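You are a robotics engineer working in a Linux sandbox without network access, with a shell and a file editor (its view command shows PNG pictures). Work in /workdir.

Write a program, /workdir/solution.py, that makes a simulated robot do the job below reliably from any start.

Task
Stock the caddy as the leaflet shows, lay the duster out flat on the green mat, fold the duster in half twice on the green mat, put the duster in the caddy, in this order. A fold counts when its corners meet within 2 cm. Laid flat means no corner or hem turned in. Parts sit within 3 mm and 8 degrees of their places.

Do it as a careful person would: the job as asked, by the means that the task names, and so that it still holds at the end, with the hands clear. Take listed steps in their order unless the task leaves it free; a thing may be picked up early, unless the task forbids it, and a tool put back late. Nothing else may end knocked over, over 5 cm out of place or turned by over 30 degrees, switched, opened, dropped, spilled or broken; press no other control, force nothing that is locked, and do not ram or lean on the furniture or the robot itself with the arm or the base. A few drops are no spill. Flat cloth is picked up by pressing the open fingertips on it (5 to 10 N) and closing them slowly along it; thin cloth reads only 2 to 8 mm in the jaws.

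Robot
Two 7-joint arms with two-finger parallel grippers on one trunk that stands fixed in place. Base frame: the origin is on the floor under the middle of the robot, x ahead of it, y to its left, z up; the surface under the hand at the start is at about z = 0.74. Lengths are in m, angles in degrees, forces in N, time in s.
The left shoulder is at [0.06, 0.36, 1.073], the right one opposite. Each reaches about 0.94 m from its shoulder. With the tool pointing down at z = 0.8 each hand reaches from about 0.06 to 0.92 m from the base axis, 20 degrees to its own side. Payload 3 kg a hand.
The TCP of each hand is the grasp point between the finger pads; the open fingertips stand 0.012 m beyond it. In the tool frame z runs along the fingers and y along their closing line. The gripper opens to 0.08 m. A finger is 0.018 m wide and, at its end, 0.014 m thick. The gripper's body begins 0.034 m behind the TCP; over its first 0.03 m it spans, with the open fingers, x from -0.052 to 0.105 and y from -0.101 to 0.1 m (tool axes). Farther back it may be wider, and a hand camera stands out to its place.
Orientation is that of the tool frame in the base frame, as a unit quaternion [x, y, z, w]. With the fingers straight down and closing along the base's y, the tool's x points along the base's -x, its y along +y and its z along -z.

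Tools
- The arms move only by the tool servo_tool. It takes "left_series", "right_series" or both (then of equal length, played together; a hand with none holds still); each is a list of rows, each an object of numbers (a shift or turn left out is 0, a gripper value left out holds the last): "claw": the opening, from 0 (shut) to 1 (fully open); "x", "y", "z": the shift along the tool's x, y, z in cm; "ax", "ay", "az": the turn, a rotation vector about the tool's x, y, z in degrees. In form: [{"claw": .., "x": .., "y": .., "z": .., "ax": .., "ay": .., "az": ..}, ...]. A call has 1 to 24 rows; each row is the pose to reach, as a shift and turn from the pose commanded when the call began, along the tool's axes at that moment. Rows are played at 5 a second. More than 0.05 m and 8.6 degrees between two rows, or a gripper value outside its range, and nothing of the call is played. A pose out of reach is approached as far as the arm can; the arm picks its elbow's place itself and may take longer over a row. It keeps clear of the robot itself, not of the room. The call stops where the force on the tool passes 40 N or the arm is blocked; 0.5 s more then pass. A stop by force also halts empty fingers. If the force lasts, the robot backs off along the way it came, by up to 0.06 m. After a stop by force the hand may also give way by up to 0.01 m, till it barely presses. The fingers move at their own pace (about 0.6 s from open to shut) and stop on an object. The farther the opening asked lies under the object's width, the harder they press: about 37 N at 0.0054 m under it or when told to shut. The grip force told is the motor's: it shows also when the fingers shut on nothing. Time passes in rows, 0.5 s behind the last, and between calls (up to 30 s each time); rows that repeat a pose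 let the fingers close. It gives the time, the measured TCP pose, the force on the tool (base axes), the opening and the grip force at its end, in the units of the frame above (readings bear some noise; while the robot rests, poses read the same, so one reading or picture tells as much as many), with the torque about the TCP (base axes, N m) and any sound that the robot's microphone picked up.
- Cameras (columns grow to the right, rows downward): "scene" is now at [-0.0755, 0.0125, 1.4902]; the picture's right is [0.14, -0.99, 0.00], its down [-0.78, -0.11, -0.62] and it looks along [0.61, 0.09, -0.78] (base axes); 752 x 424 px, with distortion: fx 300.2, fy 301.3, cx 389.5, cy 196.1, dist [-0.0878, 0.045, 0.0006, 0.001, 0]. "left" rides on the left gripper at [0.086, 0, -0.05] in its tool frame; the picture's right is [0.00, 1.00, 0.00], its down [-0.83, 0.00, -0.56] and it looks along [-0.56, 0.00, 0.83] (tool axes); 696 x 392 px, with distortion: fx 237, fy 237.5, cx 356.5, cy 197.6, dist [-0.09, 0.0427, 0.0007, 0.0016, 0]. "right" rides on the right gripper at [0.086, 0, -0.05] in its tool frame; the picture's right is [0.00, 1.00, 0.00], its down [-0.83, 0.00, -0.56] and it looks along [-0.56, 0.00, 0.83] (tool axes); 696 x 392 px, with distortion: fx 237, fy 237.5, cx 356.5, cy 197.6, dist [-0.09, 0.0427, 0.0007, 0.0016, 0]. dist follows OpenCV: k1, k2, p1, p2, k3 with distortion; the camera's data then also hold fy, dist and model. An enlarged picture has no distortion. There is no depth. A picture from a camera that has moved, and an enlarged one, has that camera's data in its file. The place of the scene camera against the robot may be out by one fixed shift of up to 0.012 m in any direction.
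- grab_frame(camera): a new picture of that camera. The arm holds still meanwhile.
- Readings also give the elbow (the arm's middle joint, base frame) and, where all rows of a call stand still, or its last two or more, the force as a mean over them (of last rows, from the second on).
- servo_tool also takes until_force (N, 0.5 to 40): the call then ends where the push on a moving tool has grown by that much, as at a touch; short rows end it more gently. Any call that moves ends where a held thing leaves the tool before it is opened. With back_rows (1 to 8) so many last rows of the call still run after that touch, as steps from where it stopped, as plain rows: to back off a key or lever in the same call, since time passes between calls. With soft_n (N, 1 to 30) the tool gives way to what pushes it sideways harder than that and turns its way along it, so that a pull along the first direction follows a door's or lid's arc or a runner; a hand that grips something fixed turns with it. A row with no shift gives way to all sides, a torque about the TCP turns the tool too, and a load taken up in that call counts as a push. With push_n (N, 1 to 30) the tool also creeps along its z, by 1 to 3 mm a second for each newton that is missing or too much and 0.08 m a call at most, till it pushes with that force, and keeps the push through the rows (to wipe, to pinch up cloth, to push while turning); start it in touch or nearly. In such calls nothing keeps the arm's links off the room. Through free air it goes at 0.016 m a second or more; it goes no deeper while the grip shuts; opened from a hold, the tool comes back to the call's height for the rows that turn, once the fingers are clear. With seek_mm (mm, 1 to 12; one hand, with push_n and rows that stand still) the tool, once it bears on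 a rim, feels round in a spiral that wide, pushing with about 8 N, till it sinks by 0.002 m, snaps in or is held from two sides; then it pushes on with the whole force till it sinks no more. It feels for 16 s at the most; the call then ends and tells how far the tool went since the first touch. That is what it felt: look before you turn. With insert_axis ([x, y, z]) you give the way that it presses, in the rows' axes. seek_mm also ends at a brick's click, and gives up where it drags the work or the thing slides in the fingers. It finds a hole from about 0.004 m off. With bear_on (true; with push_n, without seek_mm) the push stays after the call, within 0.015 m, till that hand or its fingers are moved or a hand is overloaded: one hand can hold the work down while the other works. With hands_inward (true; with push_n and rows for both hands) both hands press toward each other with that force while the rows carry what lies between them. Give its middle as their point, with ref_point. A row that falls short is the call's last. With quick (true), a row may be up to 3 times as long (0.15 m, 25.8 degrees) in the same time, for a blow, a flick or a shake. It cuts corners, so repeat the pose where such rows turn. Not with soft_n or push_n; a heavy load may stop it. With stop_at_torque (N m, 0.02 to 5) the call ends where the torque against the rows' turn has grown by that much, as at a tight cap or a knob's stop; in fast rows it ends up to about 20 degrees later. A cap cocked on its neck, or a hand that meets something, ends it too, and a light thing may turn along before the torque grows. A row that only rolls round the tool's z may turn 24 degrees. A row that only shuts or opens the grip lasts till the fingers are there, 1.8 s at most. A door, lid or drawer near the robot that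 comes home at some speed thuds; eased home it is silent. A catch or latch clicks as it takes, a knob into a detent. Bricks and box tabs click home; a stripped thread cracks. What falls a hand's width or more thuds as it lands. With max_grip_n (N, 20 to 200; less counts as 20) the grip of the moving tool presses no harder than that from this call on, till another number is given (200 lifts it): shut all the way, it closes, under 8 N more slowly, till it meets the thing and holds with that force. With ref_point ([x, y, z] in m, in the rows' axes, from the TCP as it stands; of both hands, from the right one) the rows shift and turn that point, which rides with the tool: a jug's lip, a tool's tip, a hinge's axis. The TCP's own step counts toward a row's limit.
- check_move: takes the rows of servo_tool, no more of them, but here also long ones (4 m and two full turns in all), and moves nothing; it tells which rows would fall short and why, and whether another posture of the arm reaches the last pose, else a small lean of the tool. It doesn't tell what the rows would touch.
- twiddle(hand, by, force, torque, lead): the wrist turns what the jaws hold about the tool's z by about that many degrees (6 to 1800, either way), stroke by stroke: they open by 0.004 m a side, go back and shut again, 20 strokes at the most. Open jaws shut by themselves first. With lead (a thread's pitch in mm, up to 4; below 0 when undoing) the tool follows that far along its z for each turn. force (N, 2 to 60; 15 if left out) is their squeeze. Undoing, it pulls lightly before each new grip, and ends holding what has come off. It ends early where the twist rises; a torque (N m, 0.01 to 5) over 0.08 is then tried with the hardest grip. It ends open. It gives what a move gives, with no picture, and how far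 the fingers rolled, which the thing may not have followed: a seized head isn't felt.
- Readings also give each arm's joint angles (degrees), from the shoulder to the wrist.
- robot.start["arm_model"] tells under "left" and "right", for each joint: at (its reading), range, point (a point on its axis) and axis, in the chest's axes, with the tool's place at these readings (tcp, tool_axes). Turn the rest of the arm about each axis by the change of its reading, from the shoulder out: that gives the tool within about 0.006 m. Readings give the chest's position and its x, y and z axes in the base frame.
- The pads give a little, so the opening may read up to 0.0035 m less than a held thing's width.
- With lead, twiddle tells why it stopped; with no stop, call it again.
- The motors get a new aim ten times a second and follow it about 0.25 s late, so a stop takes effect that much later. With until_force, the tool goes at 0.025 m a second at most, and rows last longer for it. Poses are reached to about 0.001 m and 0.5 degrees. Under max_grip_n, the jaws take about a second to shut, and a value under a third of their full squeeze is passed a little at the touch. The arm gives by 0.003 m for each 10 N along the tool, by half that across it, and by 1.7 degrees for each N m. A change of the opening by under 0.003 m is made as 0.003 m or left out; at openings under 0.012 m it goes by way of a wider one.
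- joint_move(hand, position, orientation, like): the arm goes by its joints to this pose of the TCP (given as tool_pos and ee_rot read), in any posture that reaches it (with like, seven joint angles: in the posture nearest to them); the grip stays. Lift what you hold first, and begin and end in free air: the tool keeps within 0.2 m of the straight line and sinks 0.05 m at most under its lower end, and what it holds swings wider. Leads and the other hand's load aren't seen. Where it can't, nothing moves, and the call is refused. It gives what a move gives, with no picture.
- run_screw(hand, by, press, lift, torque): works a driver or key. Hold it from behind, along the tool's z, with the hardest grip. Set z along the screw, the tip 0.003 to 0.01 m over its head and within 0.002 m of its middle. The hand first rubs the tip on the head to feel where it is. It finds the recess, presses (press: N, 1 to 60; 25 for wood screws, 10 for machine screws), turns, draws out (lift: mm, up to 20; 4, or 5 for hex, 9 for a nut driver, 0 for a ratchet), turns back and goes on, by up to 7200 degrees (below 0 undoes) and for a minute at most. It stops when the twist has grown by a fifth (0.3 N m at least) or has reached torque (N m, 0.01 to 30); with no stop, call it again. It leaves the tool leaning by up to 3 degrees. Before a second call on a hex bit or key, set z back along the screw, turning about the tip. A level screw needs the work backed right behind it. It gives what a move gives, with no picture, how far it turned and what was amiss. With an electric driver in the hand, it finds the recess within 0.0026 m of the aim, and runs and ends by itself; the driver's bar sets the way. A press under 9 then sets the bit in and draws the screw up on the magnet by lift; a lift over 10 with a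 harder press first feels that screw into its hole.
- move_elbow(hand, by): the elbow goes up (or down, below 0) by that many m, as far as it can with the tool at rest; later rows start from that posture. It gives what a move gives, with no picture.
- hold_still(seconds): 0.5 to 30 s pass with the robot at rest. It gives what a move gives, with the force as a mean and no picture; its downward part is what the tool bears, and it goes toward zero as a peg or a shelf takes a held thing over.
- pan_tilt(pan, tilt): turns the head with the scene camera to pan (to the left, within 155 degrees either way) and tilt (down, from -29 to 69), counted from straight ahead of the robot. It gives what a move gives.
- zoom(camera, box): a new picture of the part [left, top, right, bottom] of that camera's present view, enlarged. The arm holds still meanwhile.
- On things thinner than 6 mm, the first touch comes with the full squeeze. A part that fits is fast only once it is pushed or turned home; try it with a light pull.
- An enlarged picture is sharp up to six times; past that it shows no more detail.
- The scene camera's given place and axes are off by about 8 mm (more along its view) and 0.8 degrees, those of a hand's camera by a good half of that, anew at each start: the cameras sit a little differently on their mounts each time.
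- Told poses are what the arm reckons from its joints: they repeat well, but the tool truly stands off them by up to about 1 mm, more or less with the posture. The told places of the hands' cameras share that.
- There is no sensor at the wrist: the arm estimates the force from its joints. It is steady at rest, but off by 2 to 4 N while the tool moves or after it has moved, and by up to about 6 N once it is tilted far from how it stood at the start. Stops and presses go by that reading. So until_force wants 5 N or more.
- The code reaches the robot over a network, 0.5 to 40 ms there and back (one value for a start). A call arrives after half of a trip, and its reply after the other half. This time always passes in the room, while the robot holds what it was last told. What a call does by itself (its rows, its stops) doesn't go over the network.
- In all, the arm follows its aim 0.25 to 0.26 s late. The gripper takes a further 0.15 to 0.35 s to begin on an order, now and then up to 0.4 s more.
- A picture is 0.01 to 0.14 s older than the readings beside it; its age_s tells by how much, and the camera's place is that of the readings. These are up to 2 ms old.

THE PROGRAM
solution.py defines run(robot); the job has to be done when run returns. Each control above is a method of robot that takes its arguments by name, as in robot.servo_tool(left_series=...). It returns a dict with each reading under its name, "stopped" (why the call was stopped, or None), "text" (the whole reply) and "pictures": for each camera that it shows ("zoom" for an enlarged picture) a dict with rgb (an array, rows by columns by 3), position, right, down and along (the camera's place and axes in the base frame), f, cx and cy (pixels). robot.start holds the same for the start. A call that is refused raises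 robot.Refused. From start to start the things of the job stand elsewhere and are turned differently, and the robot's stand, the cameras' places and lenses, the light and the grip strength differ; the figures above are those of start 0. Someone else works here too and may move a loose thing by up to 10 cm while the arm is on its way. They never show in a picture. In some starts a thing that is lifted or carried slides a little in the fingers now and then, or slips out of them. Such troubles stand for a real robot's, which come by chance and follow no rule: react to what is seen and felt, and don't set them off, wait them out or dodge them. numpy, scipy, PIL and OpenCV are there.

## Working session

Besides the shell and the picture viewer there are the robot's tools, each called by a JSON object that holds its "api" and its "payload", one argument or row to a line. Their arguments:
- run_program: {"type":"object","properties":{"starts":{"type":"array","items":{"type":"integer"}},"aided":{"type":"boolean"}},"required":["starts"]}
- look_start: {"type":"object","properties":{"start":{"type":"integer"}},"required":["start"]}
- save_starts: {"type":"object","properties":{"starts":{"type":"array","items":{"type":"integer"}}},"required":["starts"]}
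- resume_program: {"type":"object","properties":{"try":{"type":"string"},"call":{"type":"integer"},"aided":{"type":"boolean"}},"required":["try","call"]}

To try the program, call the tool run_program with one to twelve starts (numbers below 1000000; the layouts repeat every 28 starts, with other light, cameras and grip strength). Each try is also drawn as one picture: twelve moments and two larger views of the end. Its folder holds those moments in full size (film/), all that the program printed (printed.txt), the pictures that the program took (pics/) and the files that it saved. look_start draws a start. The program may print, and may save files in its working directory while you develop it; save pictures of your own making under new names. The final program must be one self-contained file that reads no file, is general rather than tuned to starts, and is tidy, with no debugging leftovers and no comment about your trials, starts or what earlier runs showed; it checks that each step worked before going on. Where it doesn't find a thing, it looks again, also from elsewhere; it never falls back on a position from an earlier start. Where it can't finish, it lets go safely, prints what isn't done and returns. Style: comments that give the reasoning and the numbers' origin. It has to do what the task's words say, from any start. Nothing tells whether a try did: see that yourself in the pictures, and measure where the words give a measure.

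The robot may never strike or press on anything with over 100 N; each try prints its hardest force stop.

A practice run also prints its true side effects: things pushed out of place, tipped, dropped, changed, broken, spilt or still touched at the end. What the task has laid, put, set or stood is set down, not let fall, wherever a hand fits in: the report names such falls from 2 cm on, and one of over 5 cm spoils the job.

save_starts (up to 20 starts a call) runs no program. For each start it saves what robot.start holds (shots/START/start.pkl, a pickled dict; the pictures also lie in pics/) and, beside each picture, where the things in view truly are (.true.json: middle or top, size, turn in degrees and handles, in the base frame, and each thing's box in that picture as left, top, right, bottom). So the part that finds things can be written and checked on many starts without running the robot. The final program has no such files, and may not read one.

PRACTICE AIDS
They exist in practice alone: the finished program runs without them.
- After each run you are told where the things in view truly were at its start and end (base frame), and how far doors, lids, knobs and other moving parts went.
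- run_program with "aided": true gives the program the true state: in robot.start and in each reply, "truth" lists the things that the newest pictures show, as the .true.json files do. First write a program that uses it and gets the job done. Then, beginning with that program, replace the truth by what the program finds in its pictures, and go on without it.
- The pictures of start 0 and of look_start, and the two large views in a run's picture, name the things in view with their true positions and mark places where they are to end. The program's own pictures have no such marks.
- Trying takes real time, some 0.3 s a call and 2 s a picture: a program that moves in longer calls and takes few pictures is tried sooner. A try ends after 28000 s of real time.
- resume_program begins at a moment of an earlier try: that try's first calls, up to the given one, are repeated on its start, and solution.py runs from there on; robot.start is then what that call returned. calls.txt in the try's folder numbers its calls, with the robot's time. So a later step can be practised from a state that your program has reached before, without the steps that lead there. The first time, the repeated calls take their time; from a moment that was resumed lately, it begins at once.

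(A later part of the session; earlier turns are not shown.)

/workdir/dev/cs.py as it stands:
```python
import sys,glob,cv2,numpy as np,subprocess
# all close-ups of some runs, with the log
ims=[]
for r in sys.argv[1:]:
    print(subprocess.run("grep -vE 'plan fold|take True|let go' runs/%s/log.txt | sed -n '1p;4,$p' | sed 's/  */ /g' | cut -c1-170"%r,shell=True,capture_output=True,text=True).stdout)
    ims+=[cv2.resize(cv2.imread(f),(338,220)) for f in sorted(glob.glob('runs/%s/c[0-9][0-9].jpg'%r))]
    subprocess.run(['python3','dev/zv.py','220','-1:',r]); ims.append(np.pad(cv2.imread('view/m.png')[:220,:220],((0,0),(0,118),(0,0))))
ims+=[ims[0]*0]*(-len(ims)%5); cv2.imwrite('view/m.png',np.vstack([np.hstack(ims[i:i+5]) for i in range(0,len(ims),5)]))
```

{"api": "resume_program", "payload": {
  "try": "067_start20",
  "call": 137,
  "aided": true
}}

```text
start 20: the program ran to its end; ended at 387 s after 63 calls; force stops 3, the hardest at 40 N; side effects: none; picture: runs/070_start20/film.png
truly, at the start (base frame, m): graphite tube middle [0.635, 0.532, 0.767], turned 176.0 degrees; brass slide middle [0.371, 0.584, 0.77], turned 89.0 degrees; fret oil bottle middle [0.437, 0.58, 0.777], turned -27.0 degrees; string wax stick middle [0.308, 0.571, 0.774], turned 111.0 degrees; guitar polish bottle middle [0.531, 0.57, 0.785], turned 85.0 degrees; soundhole humidifier middle [0.644, 0.583, 0.777], turned 3.0 degrees; duster middle [0.72, 0.078, 0.755], its own corners [[0.651, 0.129, 0.744], [0.623, 0.054, 0.747], [0.816, 0.08, 0.742], [0.71, 0.166, 0.743]], 33% lying open; green mat top [0.437, 0.117, 0.742], turned 90.0 degrees; caddy top [0.422, 0.423, 0.746], turned 90.0 degrees; caddy middle [0.447, 0.423, 0.755], turned -90.0 degrees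; pole piece middle [0.547, 0.744, 0.76], turned -90.0 degrees; pickup cover middle [0.417, 0.768, 0.751], turned -90.0 degrees; burnt valve middle [0.585, -0.222, 0.829], turned -90.0 degrees; pole piece middle [0.597, 0.744, 0.76], turned -90.0 degrees; pole piece middle [0.547, 0.777, 0.76], turned -90.0 degrees; thumb nut middle [0.585, -0.26, 0.886], turned -90.0 degrees
truly, at the end (base frame, m): graphite tube middle [0.635, 0.532, 0.767], turned 176.0 degrees; brass slide middle [0.371, 0.584, 0.77], turned 89.0 degrees; fret oil bottle middle [0.437, 0.58, 0.777], turned -27.0 degrees; guitar polish bottle middle [0.531, 0.57, 0.785], turned 85.0 degrees; soundhole humidifier middle [0.644, 0.583, 0.777], turned 3.0 degrees; duster middle [0.445, 0.122, 0.743], its own corners [[0.342, 0.264, 0.751], [0.589, 0.224, 0.744], [0.548, -0.025, 0.743], [0.301, 0.024, 0.743]], 99% lying open; green mat top [0.437, 0.117, 0.742], turned 90.0 degrees; caddy top [0.422, 0.423, 0.746], turned 90.0 degrees; pickup cover middle [0.417, 0.768, 0.751], turned -90.0 degrees; maple spacer middle [0.579, 0.918, 0.758], turned -90.0 degrees; pole piece middle [0.547, 0.777, 0.76], turned -90.0 degrees; pickup parts board middle [0.567, 0.918, 0.747], turned -90.0 degrees; pole piece middle [0.547, 0.744, 0.76], turned -90.0 degrees; maple spacer middle [0.613, 0.918, 0.758], turned -90.0 degrees; pole piece middle [0.597, 0.777, 0.76], turned -90.0 degrees; base plate middle [0.589, 1.036, 0.762], turned -90.0 degrees
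variant 0
```

```bash
cd /workdir; python3 dev/cs.py 070_start20
```

```text
VARIANT 0 067_start20|crimp(d, 1, 0.002, 0.036, [0.024]); d.look([0,0]); crimp(d, 0, 0.001, 0.026, [0.016]); d.look([0,0]); crimp(d, 2, 0.001, 0.026, [0.016]); crimp(d, 3
 closed 11.2 open 0.97 top 0.014 [[-91, 138, 13], [139, 98, 2], [111, -141, 3], [-135, -93, 3]] gaps [232, 344, 240, 235, 334, 250]
 after 0.024 open 0.97 top 0.013 [[-91, 138, 13], [151, 106, 4], [111, -141, 3], [-135, -93, 3]] gaps [243, 344, 250, 235, 348, 250]
 314.0 call 18 LOOK area 1.022 mid [8. 4.] sides [253. 254. 254. 255.] short [ 8. 1. 10. 6.] real 41
 truth open 0.97 top 0.013 [[-91, 138, 13], [151, 106, 4], [111, -141, 3], [-135, -93, 3]] gaps [243, 344, 250, 235, 348, 250]
 closed 9.5 open 0.98 top 0.011 [[-90, 142, 2], [151, 108, 4], [108, -139, 3], [-139, -88, 3]] gaps [243, 343, 250, 235, 350, 252]
 after 0.016 open 0.98 top 0.012 [[-96, 147, 12], [151, 108, 4], [108, -139, 3], [-139, -88, 3]] gaps [250, 350, 250, 239, 350, 252]
 331.2 call 32 LOOK area 1.030 mid [7. 6.] sides [255. 254. 256. 254.] short [8. 1. 8. 4.] real 75
 truth open 0.98 top 0.012 [[-96, 147, 12], [151, 108, 4], [108, -139, 3], [-139, -88, 3]] gaps [250, 350, 250, 239, 350, 252]
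 closed 9.4 open 0.99 top 0.011 [[-95, 147, 11], [153, 107, 4], [105, -132, 2], [-136, -92, 3]] gaps [250, 342, 243, 242, 350, 244]
 after 0.016 open 0.99 top 0.011 [[-95, 147, 11], [153, 107, 4], [111, -142, 3], [-136, -92, 3]] gaps [250, 354, 252, 242, 350, 252]
 call 49 servo_tool | stopped in row 4 (left hand): the force on the tool passed its limit at 40 N (the readings are from after the stop); the commanded pose is now the m
 call 50 servo_tool | stopped in row 3 (left hand): the force on the tool passed its limit at 40 N (the readings are from after the stop); the commanded pose is now the m
 closed 12.4 open 0.99 top 0.016 [[-95, 147, 11], [153, 107, 4], [112, -142, 3], [-128, -87, 5]] gaps [250, 354, 252, 236, 341, 246]
 call 53 servo_tool | stopped in row 3 (left hand): the force on the tool passed its limit at 40 N (the readings are from after the stop); the commanded pose is now the m
 after 0.024 open 0.99 top 0.011 [[-95, 147, 11], [153, 107, 4], [112, -142, 3], [-135, -93, 3]] gaps [250, 354, 252, 243, 350, 251]
 387.2 call 63 LOOK area 1.049 mid [10. 5.] sides [257. 256. 256. 257.] short [8. 2. 6. 3.] real 157
 truth open 0.99 top 0.011 [[-95, 147, 11], [153, 107, 4], [112, -142, 3], [-135, -93, 3]] gaps [250, 354, 252, 243, 350, 251]
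real 157
```

View /workdir/view/m.png

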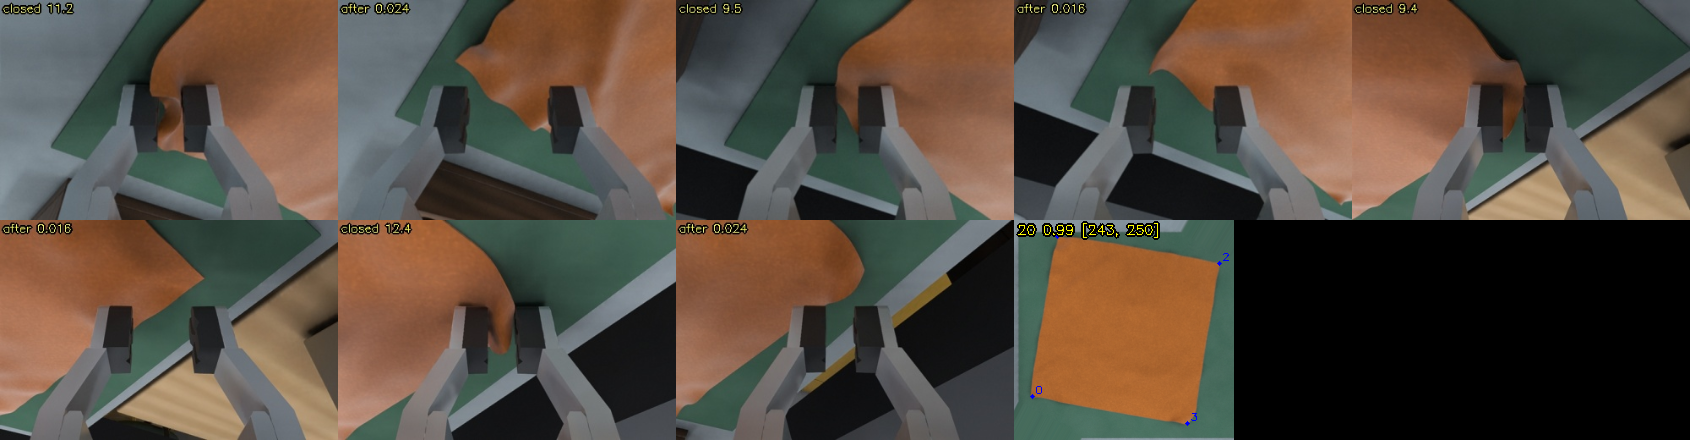

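```bash
cd /workdir; wc -l src/*.py; cat src/65_duster.py
```

```text
    70 src/00_head.py
    67 src/10_geometry.py
    94 src/20_camera.py
   340 src/30_arm.py
   111 src/40_table.py
   142 src/45_caddy.py
   232 src/50_parts.py
   326 src/55_stock.py
   128 src/60_outline.py
   442 src/65_duster.py
  1952 total


# ---------------------------------------------------------------------- handling the duster

# The fingers close along `inward` and end at `point`. With `slide`, the outer finger starts on the
# mat and sweeps the hem up against the inner one, so that the hem stands between the pads and falls
# out flat when they open. `tilt` lowers the outer finger, so that it gets under the hem.
Grip = namedtuple("Grip", "point inward opening slide tilt", defaults=(0.0, 0.0))

HOLD = 0.025      # how much of a hem is taken between the pads
MESH = 0.0156
TIP_HOLD = 0.023  # how much of a tip is taken; from the side, a little less
SKIM = 0.0185     # the TCP's height at which the fingertips pass 2 mm over one layer on the mat
PRESS = 0.0136    # and the one at which they press on it with 7 N, the arm giving by 2 mm
HOVER = 0.12      # from where a hand comes straight down
LAYER = 0.002     # what each further layer adds
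RAISED = 0.03     # a hem that is let go this high isn't creased by the fingertips, and falls out flat
LEAN = 0.018      # by how much it then falls forward
HEM_SPAN = SIDE - math.sqrt(2) * TIP_HOLD
DIAGONAL_SPAN = math.sqrt(2) * HEM_SPAN

# How the duster lies down from one corner, from opposite ones and from both ends of a hem: how far
# it hangs, how far apart the hands are at the most, its outline, and the pairs of grips that may
# follow, each with its closing line and the places it goes to. Places count from between the hands,
# along the way of laying and across it.
Outcome = namedtuple("Outcome", "hang span outline sequels")
KITE = Outcome(0.33, 0.0, [(0.03, -0.02), (0.03, 0.02), (-0.2, 0.08), (-0.33, 0), (-0.2, -0.08)],
               [[(0, [(0.015, 0)]), (0, [(-DIAGONAL_SPAN - 0.015, 0)])]])
TRIANGLE = Outcome(0.19, DIAGONAL_SPAN, [(0.015, -0.18), (0.015, 0.18), (-0.19, 0.03), (-0.19, -0.03)],
                   [[(90, [(0, side * (DIAGONAL_SPAN / 2 + 0.015))]), (0, [(-DIAGONAL_SPAN / 2 - 0.015, 0)])] for side in (-1, 1)])
SQUARE = Outcome(SIDE - HOLD, HEM_SPAN, [(x, y) for x in (HOLD, HOLD - SIDE) for y in (-SIDE / 2, SIDE / 2)],
                 [[(0, [(x, side * (SIDE / 2 - 0.024)) for x in (0.015, HOLD - SIDE / 2, 1.5 * HOLD - SIDE)]) for side in (-1, 1)]])


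def hem_grip(edge, inward, hold=HOLD, tilt=1.5):
    opening = hold + 0.008
    return Grip(edge + hold * inward, inward, opening, opening / 2, tilt)


def tip_grips(tip, extra):
    """Ways of taking a tip, the best first: from the front, from half the side, and across it."""
    point = tip.point + (TIP_HOLD + extra) * tip.inward
    ways = [(TIP_HOLD + extra - 0.003 * bool(off), way(heading(tip.inward) + off)) for off in (0, -45, 45)]
    grips = [hem_grip(point - hold * inward, inward, hold) for hold, inward in ways]
    return grips + [Grip(point, leftward(tip.inward), 0.036)]


def hem_stroke(onward):
    """After a hem has been let go from on high, the back finger pushes it over, if it hasn't fallen, and
    then skims over it: where the jaws had doubled it, its edge stands up."""
    return [at(ahead * onward, -down) for ahead, down in ((0.026, 0), (0.032, RAISED), (0.044, RAISED), (0.051, RAISED), (0.058, RAISED))]


def closer(paths, slack):
    """The paths of two hands, brought nearer to each other by `slack`; that of one hand as it is."""
    if len(paths) == 1:
        return paths
    return {hand: [(p + slack / 2 * unit(q - p), R) for (p, R), (q, _) in zip(paths[hand], paths[other(hand)])] for hand in paths}


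def stations(grip, points=()):
    """Waypoints (x, y, z, heading of the camera's side) that begin where the fingers come down."""
    points = [(grip.point - grip.slide * grip.inward, SKIM, 0), *points]
    return [(*xy, z, heading(grip.inward) + 90 + turn) for xy, z, turn in points]


def laying(outcome, widest):
    """The hands' way from on high to where they let go: (distance before the end, height, span).

    At first they come down less steeply than the cloth is paid out, which drags its far end by some
    0.04 and so pulls it straight. Then they go more steeply, so that it is slack when they let go."""
    hang, span = outcome.hang, min(outcome.span, widest)
    ending = [(0.064, 0.135), (0.035, 0.07), (LEAN, SKIM + RAISED)] if outcome is SQUARE else [(0.045, 0.038), (0.02, SKIM + LAYER), (0, SKIM + LAYER)]
    return [(hang + 0.05, max(hang + 0.045, 0.31), widest)] + [(*step, span) for step in [(hang + 0.05, hang + 0.03), (hang + 0.01, hang), *ending]]


class Duster:
    """Lays the duster out, folds it and puts it away, looking at it anew after every move."""

    LIMIT = 7   # the highest cost that is taken on: some 4 mm are then left to the nearest thing

    def __init__(self, rig, stocking):
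        self.rig, self.stocking = rig, stocking
        self.shape, self.places = None, {}
        self.misses = 0      # pinches in a row that have come up empty
        self.setbacks = 0    # moves in a row that were to end as a square and didn't
        self.held = None     # where the hands let go of it last
        self.creases = []    # the ways in which its folded edges face
        self.rig.solids["tray"] = Solid(stocking.caddy.place([0, 0], RIM / 2), at(CADDY_HALF, RIM / 2), spin(stocking.caddy.turn))

    def look(self, expected):
        self.shape = find_duster(self.rig, self.stocking.caddy, expected)
        return self.shape

    # Choosing hands and ways.

    def rate(self, options, ignore=()):
        """The cost of each option, which has waypoints for one grip or for two, with the hands that
        suit it best; and for each of its grips that hand, its poses and its first posture."""
        rig, options, weighed = self.rig, np.array(options), {}
        count = options.shape[1]
        for hand, j, flip in itertools.product(HANDS, range(count), (0, 180)):
            paths = [[(station[:3], downward(station[3] + flip)) for station in option[j]] for option in options]
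            paths = [[(at(path[0][0], HOVER), path[0][1])] + path for path in paths]
            weighed[hand, j, flip] = (paths, *rig.weigh(hand, paths, 0.04, ignore))
        least, picks = np.full(len(options), np.inf), [None] * len(options)
        for hands, flips in itertools.product(itertools.permutations(HANDS, count), itertools.product((0, 180), repeat=count)):
            paths, costs, postures = zip(*(weighed[key] for key in zip(hands, range(count), flips)))
            if count == 2:
                gaps = arms_apart(*(rig.arms[hand].balls(q.reshape(-1, 7)) for hand, q in zip(hands, postures)))
                costs += (np.interp(gaps.reshape(len(options), -1).min(1), [-0.1, 0.008, 0.02, 0.045], [100, 5.5, 4.5, 0]),)
            cost = 0.8 * np.max(costs, 0) + 0.2 * np.sum(costs, 0)
            for i in np.flatnonzero(cost < least):
                least[i], picks[i] = cost[i], [(hand, path[i][1:], q[i, 0]) for hand, path, q in zip(hands, paths, postures)]
        return least, picks

    def free(self, points):
        """Whether cloth can lie at all of these places."""
        points = np.array([at(point, 0.01) for point in points])
        return on_table(points, 0.012).all() and all(solid.distance(points).min() > 0.01 for solid in self.rig.solids.values())

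    def places_for(self, outcome):
        """Where the duster can be laid down with this outcome, as (heading, end of the hands' way,
        middle, penalty), the best few for each heading. The penalty tells how hard the grips would be
        that are to follow, and grows a little with the distance from the mat's middle."""
        if outcome.hang not in self.places:
            if outcome is SQUARE:
                directions = [axis + off for axis in range(0, 360, 90) for off in (0, -6, 6, -12, 12)]
                centres = level_grid([0, 0], [0.027, 0.036], 0, 0.009)
            else:
                directions, centres = range(0, 360, 15), level_grid([0.02, 0], [0.08, 0.06], 0, 0.02)
            outline, places, sequels = np.array(outcome.outline), [], []
            for direction, centre in itertools.product(directions, centres[..., :2].reshape(-1, 2)):
                axes = np.array([way(direction), way(direction + 90)])
                end = centre - (outline.min(0) + outline.max(0)) / 2 @ axes
                points = end + outline @ axes
                if (np.abs(points) < MAT_HALF - 0.007).all() if outcome is SQUARE else self.free([*points, *points - 0.04 * axes[0]]):
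                    places.append((direction, end, centre))
                    sequels += [[[(*(end + point @ axes), SKIM, direction + closing + 90) for point in points] for closing, points in pair] for pair in outcome.sequels]
            costs = np.minimum(self.rate(sequels)[0], 20).reshape(len(places), -1)
            places = [(*place, (cost.min() + cost.mean()) / 2 + 10 * length(place[2])) for place, cost in zip(places, costs)]
            self.places[outcome.hang] = [place for _, group in itertools.groupby(places, lambda place: place[0])
                                         for place in sorted(group, key=lambda place: place[3])[:12 if outcome is SQUARE else 5]]
        return self.places[outcome.hang]

    def plan_lay(self, grips, outcome, widest):
        """The cost, place and hands for laying the duster down once it hangs from these grips."""
        middle, chord = np.mean([grip.point for grip in grips], 0), grips[-1].point - grips[0].point
        # On the way up two hands turn, so that the cloth leaves them without a twist: their closing
        # line comes to lie along a diagonal, but across a hem.
        across = heading(grips[0].inward) + 90 if outcome is KITE else heading(chord)
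        twists = [wrap(across + 90 * (outcome is not TRIANGLE) - heading(grip.inward), 180) for grip in grips]
        options, penalties, places = [], [], []
        for place, half_turn in itertools.product(self.places_for(outcome), (90, -90)):
            direction, end, _, penalty = place
            turn = wrap(direction + half_turn - across)
            # A hem is best turned over, so that what was doubled in the jaws comes to lie on top.
            flipped = way(direction - turn) @ (self.shape.middle - middle) > 0
            if abs(turn) < 135:
                steps = [(end - before * way(direction), z, span, 1) for before, z, span in laying(outcome, widest)]
                top, height = steps[0][:2]
                steps[:0] = [(middle + (top - middle) * share, height * rise, length(chord), share) for share, rise in ((0.1, 0.4), (0.5, 0.85), (1, 1))]
                options.append([stations(grip, [(xy + side * span / 2 * way(across + share * turn), z, share * (turn + twist))
                                                for xy, z, span, share in steps]) for grip, twist, side in zip(grips, twists, (-1, 1))])
                penalties.append(penalty + 0.005 * abs(turn) + (4 if outcome is SQUARE and not flipped else 0))
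                places.append(place)
        if not options:
            return np.inf, None, None
        costs, picks = self.rate(options)
        i = np.argmin(costs + penalties + 100 * (costs > self.LIMIT))
        return costs[i], places[i], picks[i]

    # Pinching and letting go.

    def has_cloth(self, hand):
        """One layer reads 1.5 mm, and empty jaws read nil."""
        return 0.0006 < self.rig.opening(hand) < 0.02

    def pinch(self, hand, grip, low):
        """Press the open fingertips on the cloth, or on a heap of it, and close them slowly."""
        rig = self.rig
        touched = rig.glide({hand: [low]}, 0.02, ease=1, until_force=8)
        p, R = rig.pose(hand)
        p, slide = p - (0.0025 if touched else SKIM - PRESS - TUNE['deep']) * UP, at(grip.slide * grip.inward, 0)
        rows = [(p, R, grip.opening)] * 3 + [(p + slide * k / 3, R, grip.opening) for k in (1, 2, 3) if grip.slide]
        rows += [(p + slide, R, grip.opening * k / 5) for k in (4, 3, 2, 1, 0, 0, 0, 0)]
        rig.play({hand: rows})
        rig.set_opening([hand], 0, 3)
        return self.has_cloth(hand)

    def take(self, grips, hands):
        """Bring the hands over their grips and pinch the duster. If it has been moved, they stay empty."""
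        rig, low = self.rig, {}
        for grip, (hand, path, _) in zip(grips, hands):
            rise = (grip.opening / 2 + 0.014) * math.sin(math.radians(grip.tilt))
            if (np.abs(path[0][0][:2]) > MAT_HALF + 0.01).any():
                rise -= MAT_TOP
            low[hand] = path[0][0] + rise * UP, spin(-grip.tilt, at(leftward(grip.inward), 0)) @ path[0][1]
        # Each hand comes in by itself, well apart from the other; the last stretch they go together.
        middle = np.mean([p for p, _ in low.values()], 0)
        for grip, (hand, _, posture) in list(zip(grips, hands)) * 2:
            goal = at(low[hand][0] + (0.04 * unit(low[hand][0] - middle) if len(grips) == 2 else 0), HOVER), low[hand][1]
            if not rig.reached(hand, goal, 0.03):
                rig.travel(hand, goal, posture, opening=grip.opening, alone=len(grips) == 1)
                if len(grips) == 2:
                    rig.straighten(hand, 0.3)
        rig.glide({hand: [(p + 0.065 * UP, R)] for hand, (p, R) in low.items()}, 0.15)
        if not all(rig.reached(hand, (p + 0.065 * UP, R)) for hand, (p, R) in low.items()):
            self.misses += 1
            return False
        rig.glide({hand: [(p + 0.015 * UP, R)] for hand, (p, R) in low.items()}, 0.1, ease=1)
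        if all(self.pinch(hand, grip, low[hand]) for hand, grip in zip(low, grips)) and all(map(self.has_cloth, low)):
            self.misses = 0
            return True
        self.misses += 1
        self.let_go(low)
        return False

    def let_go(self, hands, stroke=(), opening=0.04):
        """Open, make the stroke (a list of shifts) as far as there is room for it, and rise."""
        rig = self.rig
        rig.set_opening(hands, opening)
        paths = {hand: [(p + shift, R) for shift in (np.zeros(3), *stroke)] for hand in hands for p, R in [rig.pose(hand)]}
        costs = np.max([rig.weigh(hand, [[pose] for pose in path], opening, ["tray"], rig.joints(hand))[0] for hand, path in paths.items()], 0)
        count = np.cumprod(costs <= max(self.LIMIT, costs[0])).sum()
        paths = {hand: path[:count] + [(path[count - 1][0] + 0.03 * UP, path[0][1])] for hand, path in paths.items()}
        rig.glide(paths, 0.06, ease=1)
        rig.glide({hand: [(at(path[-1][0], max(path[-1][0][2] + 0.01, HOVER)), path[0][1])] for hand, path in paths.items()}, 0.15)

    def carry(self, paths, speed, **options):
        """Go along the paths for as long as both hands have the duster. A bunched pinch settles
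        thinner under the load, which the robot takes for a loss."""
        rig, hand = self.rig, next(iter(paths))
        while "left the tool" in (rig.glide(paths, speed, **options) or "") and all(map(self.has_cloth, paths)):
            distances = [length(p - rig.pose(hand)[0]) for p, _ in paths[hand]]
            first = min(int(np.argmin(distances)) + 1, len(distances) - 1)
            paths = {each: path[first:] for each, path in paths.items()}
        return all(map(self.has_cloth, paths))

    def put_back(self, hands):
        """A hand has lost the duster: the other one sets its part down where it took it."""
        lows = {hand: [path[1], path[0]] for hand, path, _ in hands}
        if any(map(self.has_cloth, lows)):
            self.rig.glide(lows, 0.1)
        self.let_go(lows)

    # Laying it out.

    def lay(self, choices, outcome, widest=0.0):
        """Lift the duster by the first of these sets of grips that comes easily, draw them apart
        till it is taut, and lay it down in one drawn-out move. False if the arms can't do that."""
        rig = self.rig
        costs = self.rate([[stations(grip) for grip in grips] for grips in choices])[0]
        best = np.argmin(costs + 0.5 * np.arange(len(costs)) + 100 * (costs > self.LIMIT))
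        if costs[best] > self.LIMIT:
            return False
        cost, place, hands = self.plan_lay(choices[best], outcome, widest)
        if cost > self.LIMIT:
            return False
        if not self.take(choices[best], hands):
            self.look(self.shape.middle)
            return True

        def stretch(first, last, slack=0.0):
            return closer({hand: path[first:last] for hand, path, _ in hands}, slack)

        if not self.carry(stretch(1, 4), 0.15, ease=4, rest=4) and rig.pose(hands[0][0])[0][2] < 0.15:
            self.put_back(hands)
            self.look(self.shape.middle)
            return True
        slack = 0.0
        if len(hands) == 2:
            rig.glide(stretch(3, 5), 0.012, ease=1, until_force=5)
            slack = max(0.0, min(outcome.span, widest) - length(rig.pose("left")[0] - rig.pose("right")[0]))
        self.carry(stretch(5, None, slack), 0.11, ease=3)
        self.held = np.array([rig.pose(hand)[0][:2] for hand, _, _ in hands])
        self.let_go([hand for hand, _, _ in hands], hem_stroke(way(place[0])) if outcome is SQUARE else [at(0.037 * way(place[0]), 0)] if outcome is KITE else [])
        self.look(place[2])
        return True

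    def hem_grips(self, k, hold, inset):
        """A grip near each end of a side."""
        shape, along = self.shape, unit(self.shape.sides[k])
        return [hem_grip(shape.nearest(shape.corners[i] + sign * inset * along), leftward(along), hold) for i, sign in ((k, 1), (k - 3, -1))]

    def lay_by_hem(self):
        """Lay a duster that lies nearly open down anew, from its soundest hem."""
        shape = self.shape
        doubts = np.abs(shape.lengths - SIDE) + shape.shortfalls + np.roll(shape.shortfalls, -1)
        if self.held is not None:
            doubts -= 0.3 * np.linalg.norm(shape.middles - self.held.mean(0), axis=1)
        hold = HOLD + 0.003 * (self.misses % 2)
        return any(self.lay([self.hem_grips(k, hold, inset)], SQUARE, SIDE - 2 * inset + 0.006) for k in np.argsort(doubts) for inset in sorted({TUNE["inset"], 0.024})[::-1])

    def smooth(self, k):
        """Stroke a corner that curls in outwards, along the diagonal and just over the cloth."""
        rig, corner, outward = self.rig, self.shape.corners[k], unit(self.shape.corners[k] - self.shape.middle)
        ends = [(corner - 0.05 * outward, SKIM + 0.08), (corner - 0.05 * outward, SKIM - 0.0005), (corner + 0.008 * outward, SKIM - 0.0005)]
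        costs, picks = self.rate([[[(*xy, z, heading(outward) + side) for xy, z in ends]] for side in (90, 60, 120, 30, 150, 0)])
        best = np.argmin(costs + 0.3 * np.arange(len(costs)))
        (hand, path, posture), = picks[best]
        if costs[best] < self.LIMIT and rig.travel(hand, path[0], posture, opening=0.002):
            rig.glide({hand: [(path[1][0] + 0.012 * UP, path[1][1])]}, 0.15)
            rig.glide({hand: path[1:]}, 0.04, ease=1)
            rig.glide({hand: [(at(path[2][0], HOVER), path[2][1])]}, 0.15)

    def spread(self):
        """One move towards laying the duster flat.

        However it is held, its lowest point is a corner, and that is laid down first. Hung from a
        corner it lies down as a kite; drawn taut between the kite's ends, as a triangle; and drawn
        taut between the triangle's apex and one of its ends, which are the ends of a hem, as a square."""
        if self.shape.area > 0.75 * SIDE ** 2 and self.misses < 4 and self.lay_by_hem():
            return
        tips, extra = self.shape.tips(self.held), 0.006 * (self.misses % 2)
        moves = [(0.1 * (0.5 + tip.chance), [tip], KITE) for tip in tips]
        for a, b in itertools.combinations(tips, 2):
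            apart = length(a.point - b.point)
            if apart > SIDE + 0.015:
                moves.append((0.25 * (a.chance * b.chance + max(a.chance, b.chance)), [a, b], TRIANGLE))
            elif apart > 0.16:
                moves.append((a.chance * b.chance * min(1, (apart / 0.21) ** 2), [a, b], SQUARE))
        # The two corners at a triangle's apex may be pinched together time after time: then start afresh.
        moves.sort(key=lambda move: -move[0] - (self.setbacks >= 2 and move[2] is KITE))
        for _, chosen, outcome in moves[self.misses // 2:]:
            ways = sorted(itertools.product(range(4), repeat=len(chosen)), key=sum)
            grips = [tip_grips(tip, extra) for tip in chosen]
            if self.lay([[options[i] for options, i in zip(grips, picked)] for picked in ways], outcome, 0.0 if outcome is KITE else DIAGONAL_SPAN + 0.015):
                if not self.misses:
                    self.setbacks = self.setbacks + 1 if outcome is SQUARE and self.shape.area < 0.75 * SIDE ** 2 else 0
                return
        raise Unfinished("the duster lies out of reach")

    def lies_open(self):
        """With its thickness, the flat duster shows 5 mm larger than it is, and so 4 % in area. A hem
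        that stands on edge takes 10 mm or more off that."""
        shape = self.shape
        return shape.area > 1.005 * SIDE ** 2 and shape.lengths.min() > SIDE - 0.006 and (np.abs(shape.outline) < MAT_HALF).all()

    def lay_flat(self):
        """A corner that only curls up stays within 9 mm of where the hems meet; one that is turned in doesn't."""
        for _ in range(TUNE["moves"]):
            if self.lies_open() and self.shape.shortfalls.max() > 0.009:
                for k in np.flatnonzero(self.shape.shortfalls > 0.009):
                    self.smooth(k)
                self.look(self.shape.middle)
            if self.lies_open() and self.shape.shortfalls.max() < 0.009:
                return
            self.spread()
        raise Unfinished("the duster won't lie flat")

    # Folding it.

    def fold(self, choices, pause, stroke):
        """Make the fold that comes easiest. Each choice has grips with their waypoints, the way its
        crease is to face, and a penalty. The hands rest before the waypoint `pause`.
        False if the arms can't do it."""
        costs, picks = self.rate([[stations(grip, steps) for grip, steps in moves] for moves, _, _ in choices])
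        best = np.argmin(costs + [penalty for _, _, penalty in choices] + 100 * (costs > self.LIMIT))
        (moves, crease, _), hands = choices[best], picks[best]
        if costs[best] > self.LIMIT:
            return False
        if self.take([grip for grip, _ in moves], hands):
            paths = {hand: path for hand, path, _ in hands}
            if self.carry({hand: path[1:pause] for hand, path in paths.items()}, 0.1, ease=4, rest=4):
                if pause:
                    self.carry({hand: path[pause:] for hand, path in paths.items()}, 0.08, ease=3)
                self.let_go(paths, hem_stroke(crease) if stroke else [])
                self.creases.append(crease)
            else:
                self.put_back(hands)
        self.look(self.shape.middle)
        return True

    def from_hem(self, point):
        """How far the point is from the hem that was held last, whose corners tend to curl up."""
        return 0.0 if self.held is None else length(point - self.held.mean(0))

    def fold_first(self):
        """Both hands pinch up the middle line, so that the halves hang level with each other, and lay
        them down together. The half that lay ahead ends underneath."""
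        shape, choices, opening = self.shape, [], 0.044
        ahead = SIDE / 4 - opening / 2
        # As in laying it out: (distance before the end, height), first dragging and then with slack.
        steps = [(ahead, 0.05), (0.1, 0.14), (0.15, 0.145), (0.15, 0.135), (0.125, 0.115), (0.05, 0.08), (0.03, 0.06), (LEAN, SKIM + RAISED)]
        for k in range(4):
            a, b = shape.middles[k - 1], shape.middles[k - 3]
            line, moves = unit(b - a), []
            onward = -leftward(line)
            for end, inward in ((a, line), (b, -line)):
                grip = Grip(end + 1.5 * MESH * inward, onward, opening)
                moves.append((grip, [(grip.point + (ahead - before) * onward - 0.001 * inward, z, 0) for before, z in steps]))
            choices.append((moves, onward, -TUNE["same"] * self.from_hem(shape.middles[k])))
        return self.fold(choices, 4, True)

    def fold_second(self):
        """One hand carries a short edge, both layers of it, over onto the other. It stays low, so that
        the ends of the edge rest on the lower half and don't hang down and turn in, and lets go
        early, so that the edge falls out flat."""
        shape, choices, hold, early = self.shape, [], TUNE["hold2"], 0.025
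        crease, low = shape.facing(self.creases[0]), SKIM + 3 * LAYER
        arch = [(0.06, 0.033), (0.3, 0.05), (0.5, 0.05), (0.7, low + early), (0.94, low + early + 0.003), (1, low + early)]
        for k in ((crease + 1) % 4, (crease + 3) % 4):
            start, end = (shape.middles[i] + TUNE["bias2"] * self.creases[0] for i in (k, k - 2))
            onward = unit(end - start)
            grip = hem_grip(shape.nearest(start), leftward(unit(shape.sides[k])), hold)
            goal = end - (hold - TUNE["over2"] + 0.6 * early) * onward
            choices.append(([(grip, [(grip.point + (goal - grip.point) * share, z, 0) for share, z in arch])], -onward,
                            2 * onward[1] - TUNE["same"] * self.from_hem(start)))
        return self.fold(choices, None, False)

    # Putting it away.

    def stow(self):
        """Take the folded duster by the middle of its last fold and draw it over the rim into the tray.

        It stays low and trails behind the hand, so that all its layers keep their places."""
        rig, shape, caddy, hold = self.rig, self.shape, self.stocking.caddy, TUNE["hold3"]
        k = shape.facing(self.creases[int(self.creases[1][1] > self.creases[0][1] - 0.3)])
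        inward = leftward(unit(shape.sides[k]))
        grip = hem_grip(shape.nearest(shape.middles[k]), inward, hold, TUNE["tilt3"])
        onward, low, top = way(caddy.turn + 90), SKIM + FELT - MAT_TOP + 3 * LAYER, TUNE["top3"]
        end = caddy.place(caddy.TRAY_MIDDLE, 0)[:2] + (SIDE / 4 - hold + 0.008) * onward
        # A Bezier curve that leaves the way the fold faces and meets the rim squarely.
        knots = np.array([grip.point, grip.point - 0.06 * inward, end - 0.2 * onward, end - 0.13 * onward])
        steps = [(grip.point - 0.004 * inward, 0.032, 0)]
        for t in (0.2, 0.4, 0.6, 0.8, 1):
            lead = [(1 - t) ** 2, 2 * t * (1 - t), t * t] @ np.diff(knots, axis=0)
            xy = [(1 - t) ** 3, 3 * t * (1 - t) ** 2, 3 * t * t * (1 - t), t ** 3] @ knots
            steps.append((xy, top if (end - xy) @ onward < 0.24 else 0.038, wrap(heading(lead) - heading(-inward))))
        steps += [(end + beyond * onward, z, steps[-1][2]) for beyond, z in ((-0.09, top - 0.005), (-0.03, low + 0.008), (0, low))]
        costs, picks = self.rate([[stations(grip, steps)]], ["tray"])
        if costs[0] > self.LIMIT:
            raise Unfinished("the hands can't get into the tray")
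        (hand, path, _), = picks[0]
        if self.take([grip], picks[0]):
            self.carry({hand: path[1:]}, 0.07, ease=4)
            self.let_go([hand])
        self.look(rig.pose(hand)[0][:2])


TUNE = dict(moves=12, inset=0.035, same=20, deep=0.0, hold2=0.034, bias2=0.0, over2=0.005, hold3=0.034, tilt3=1.5, top3=0.055)
```

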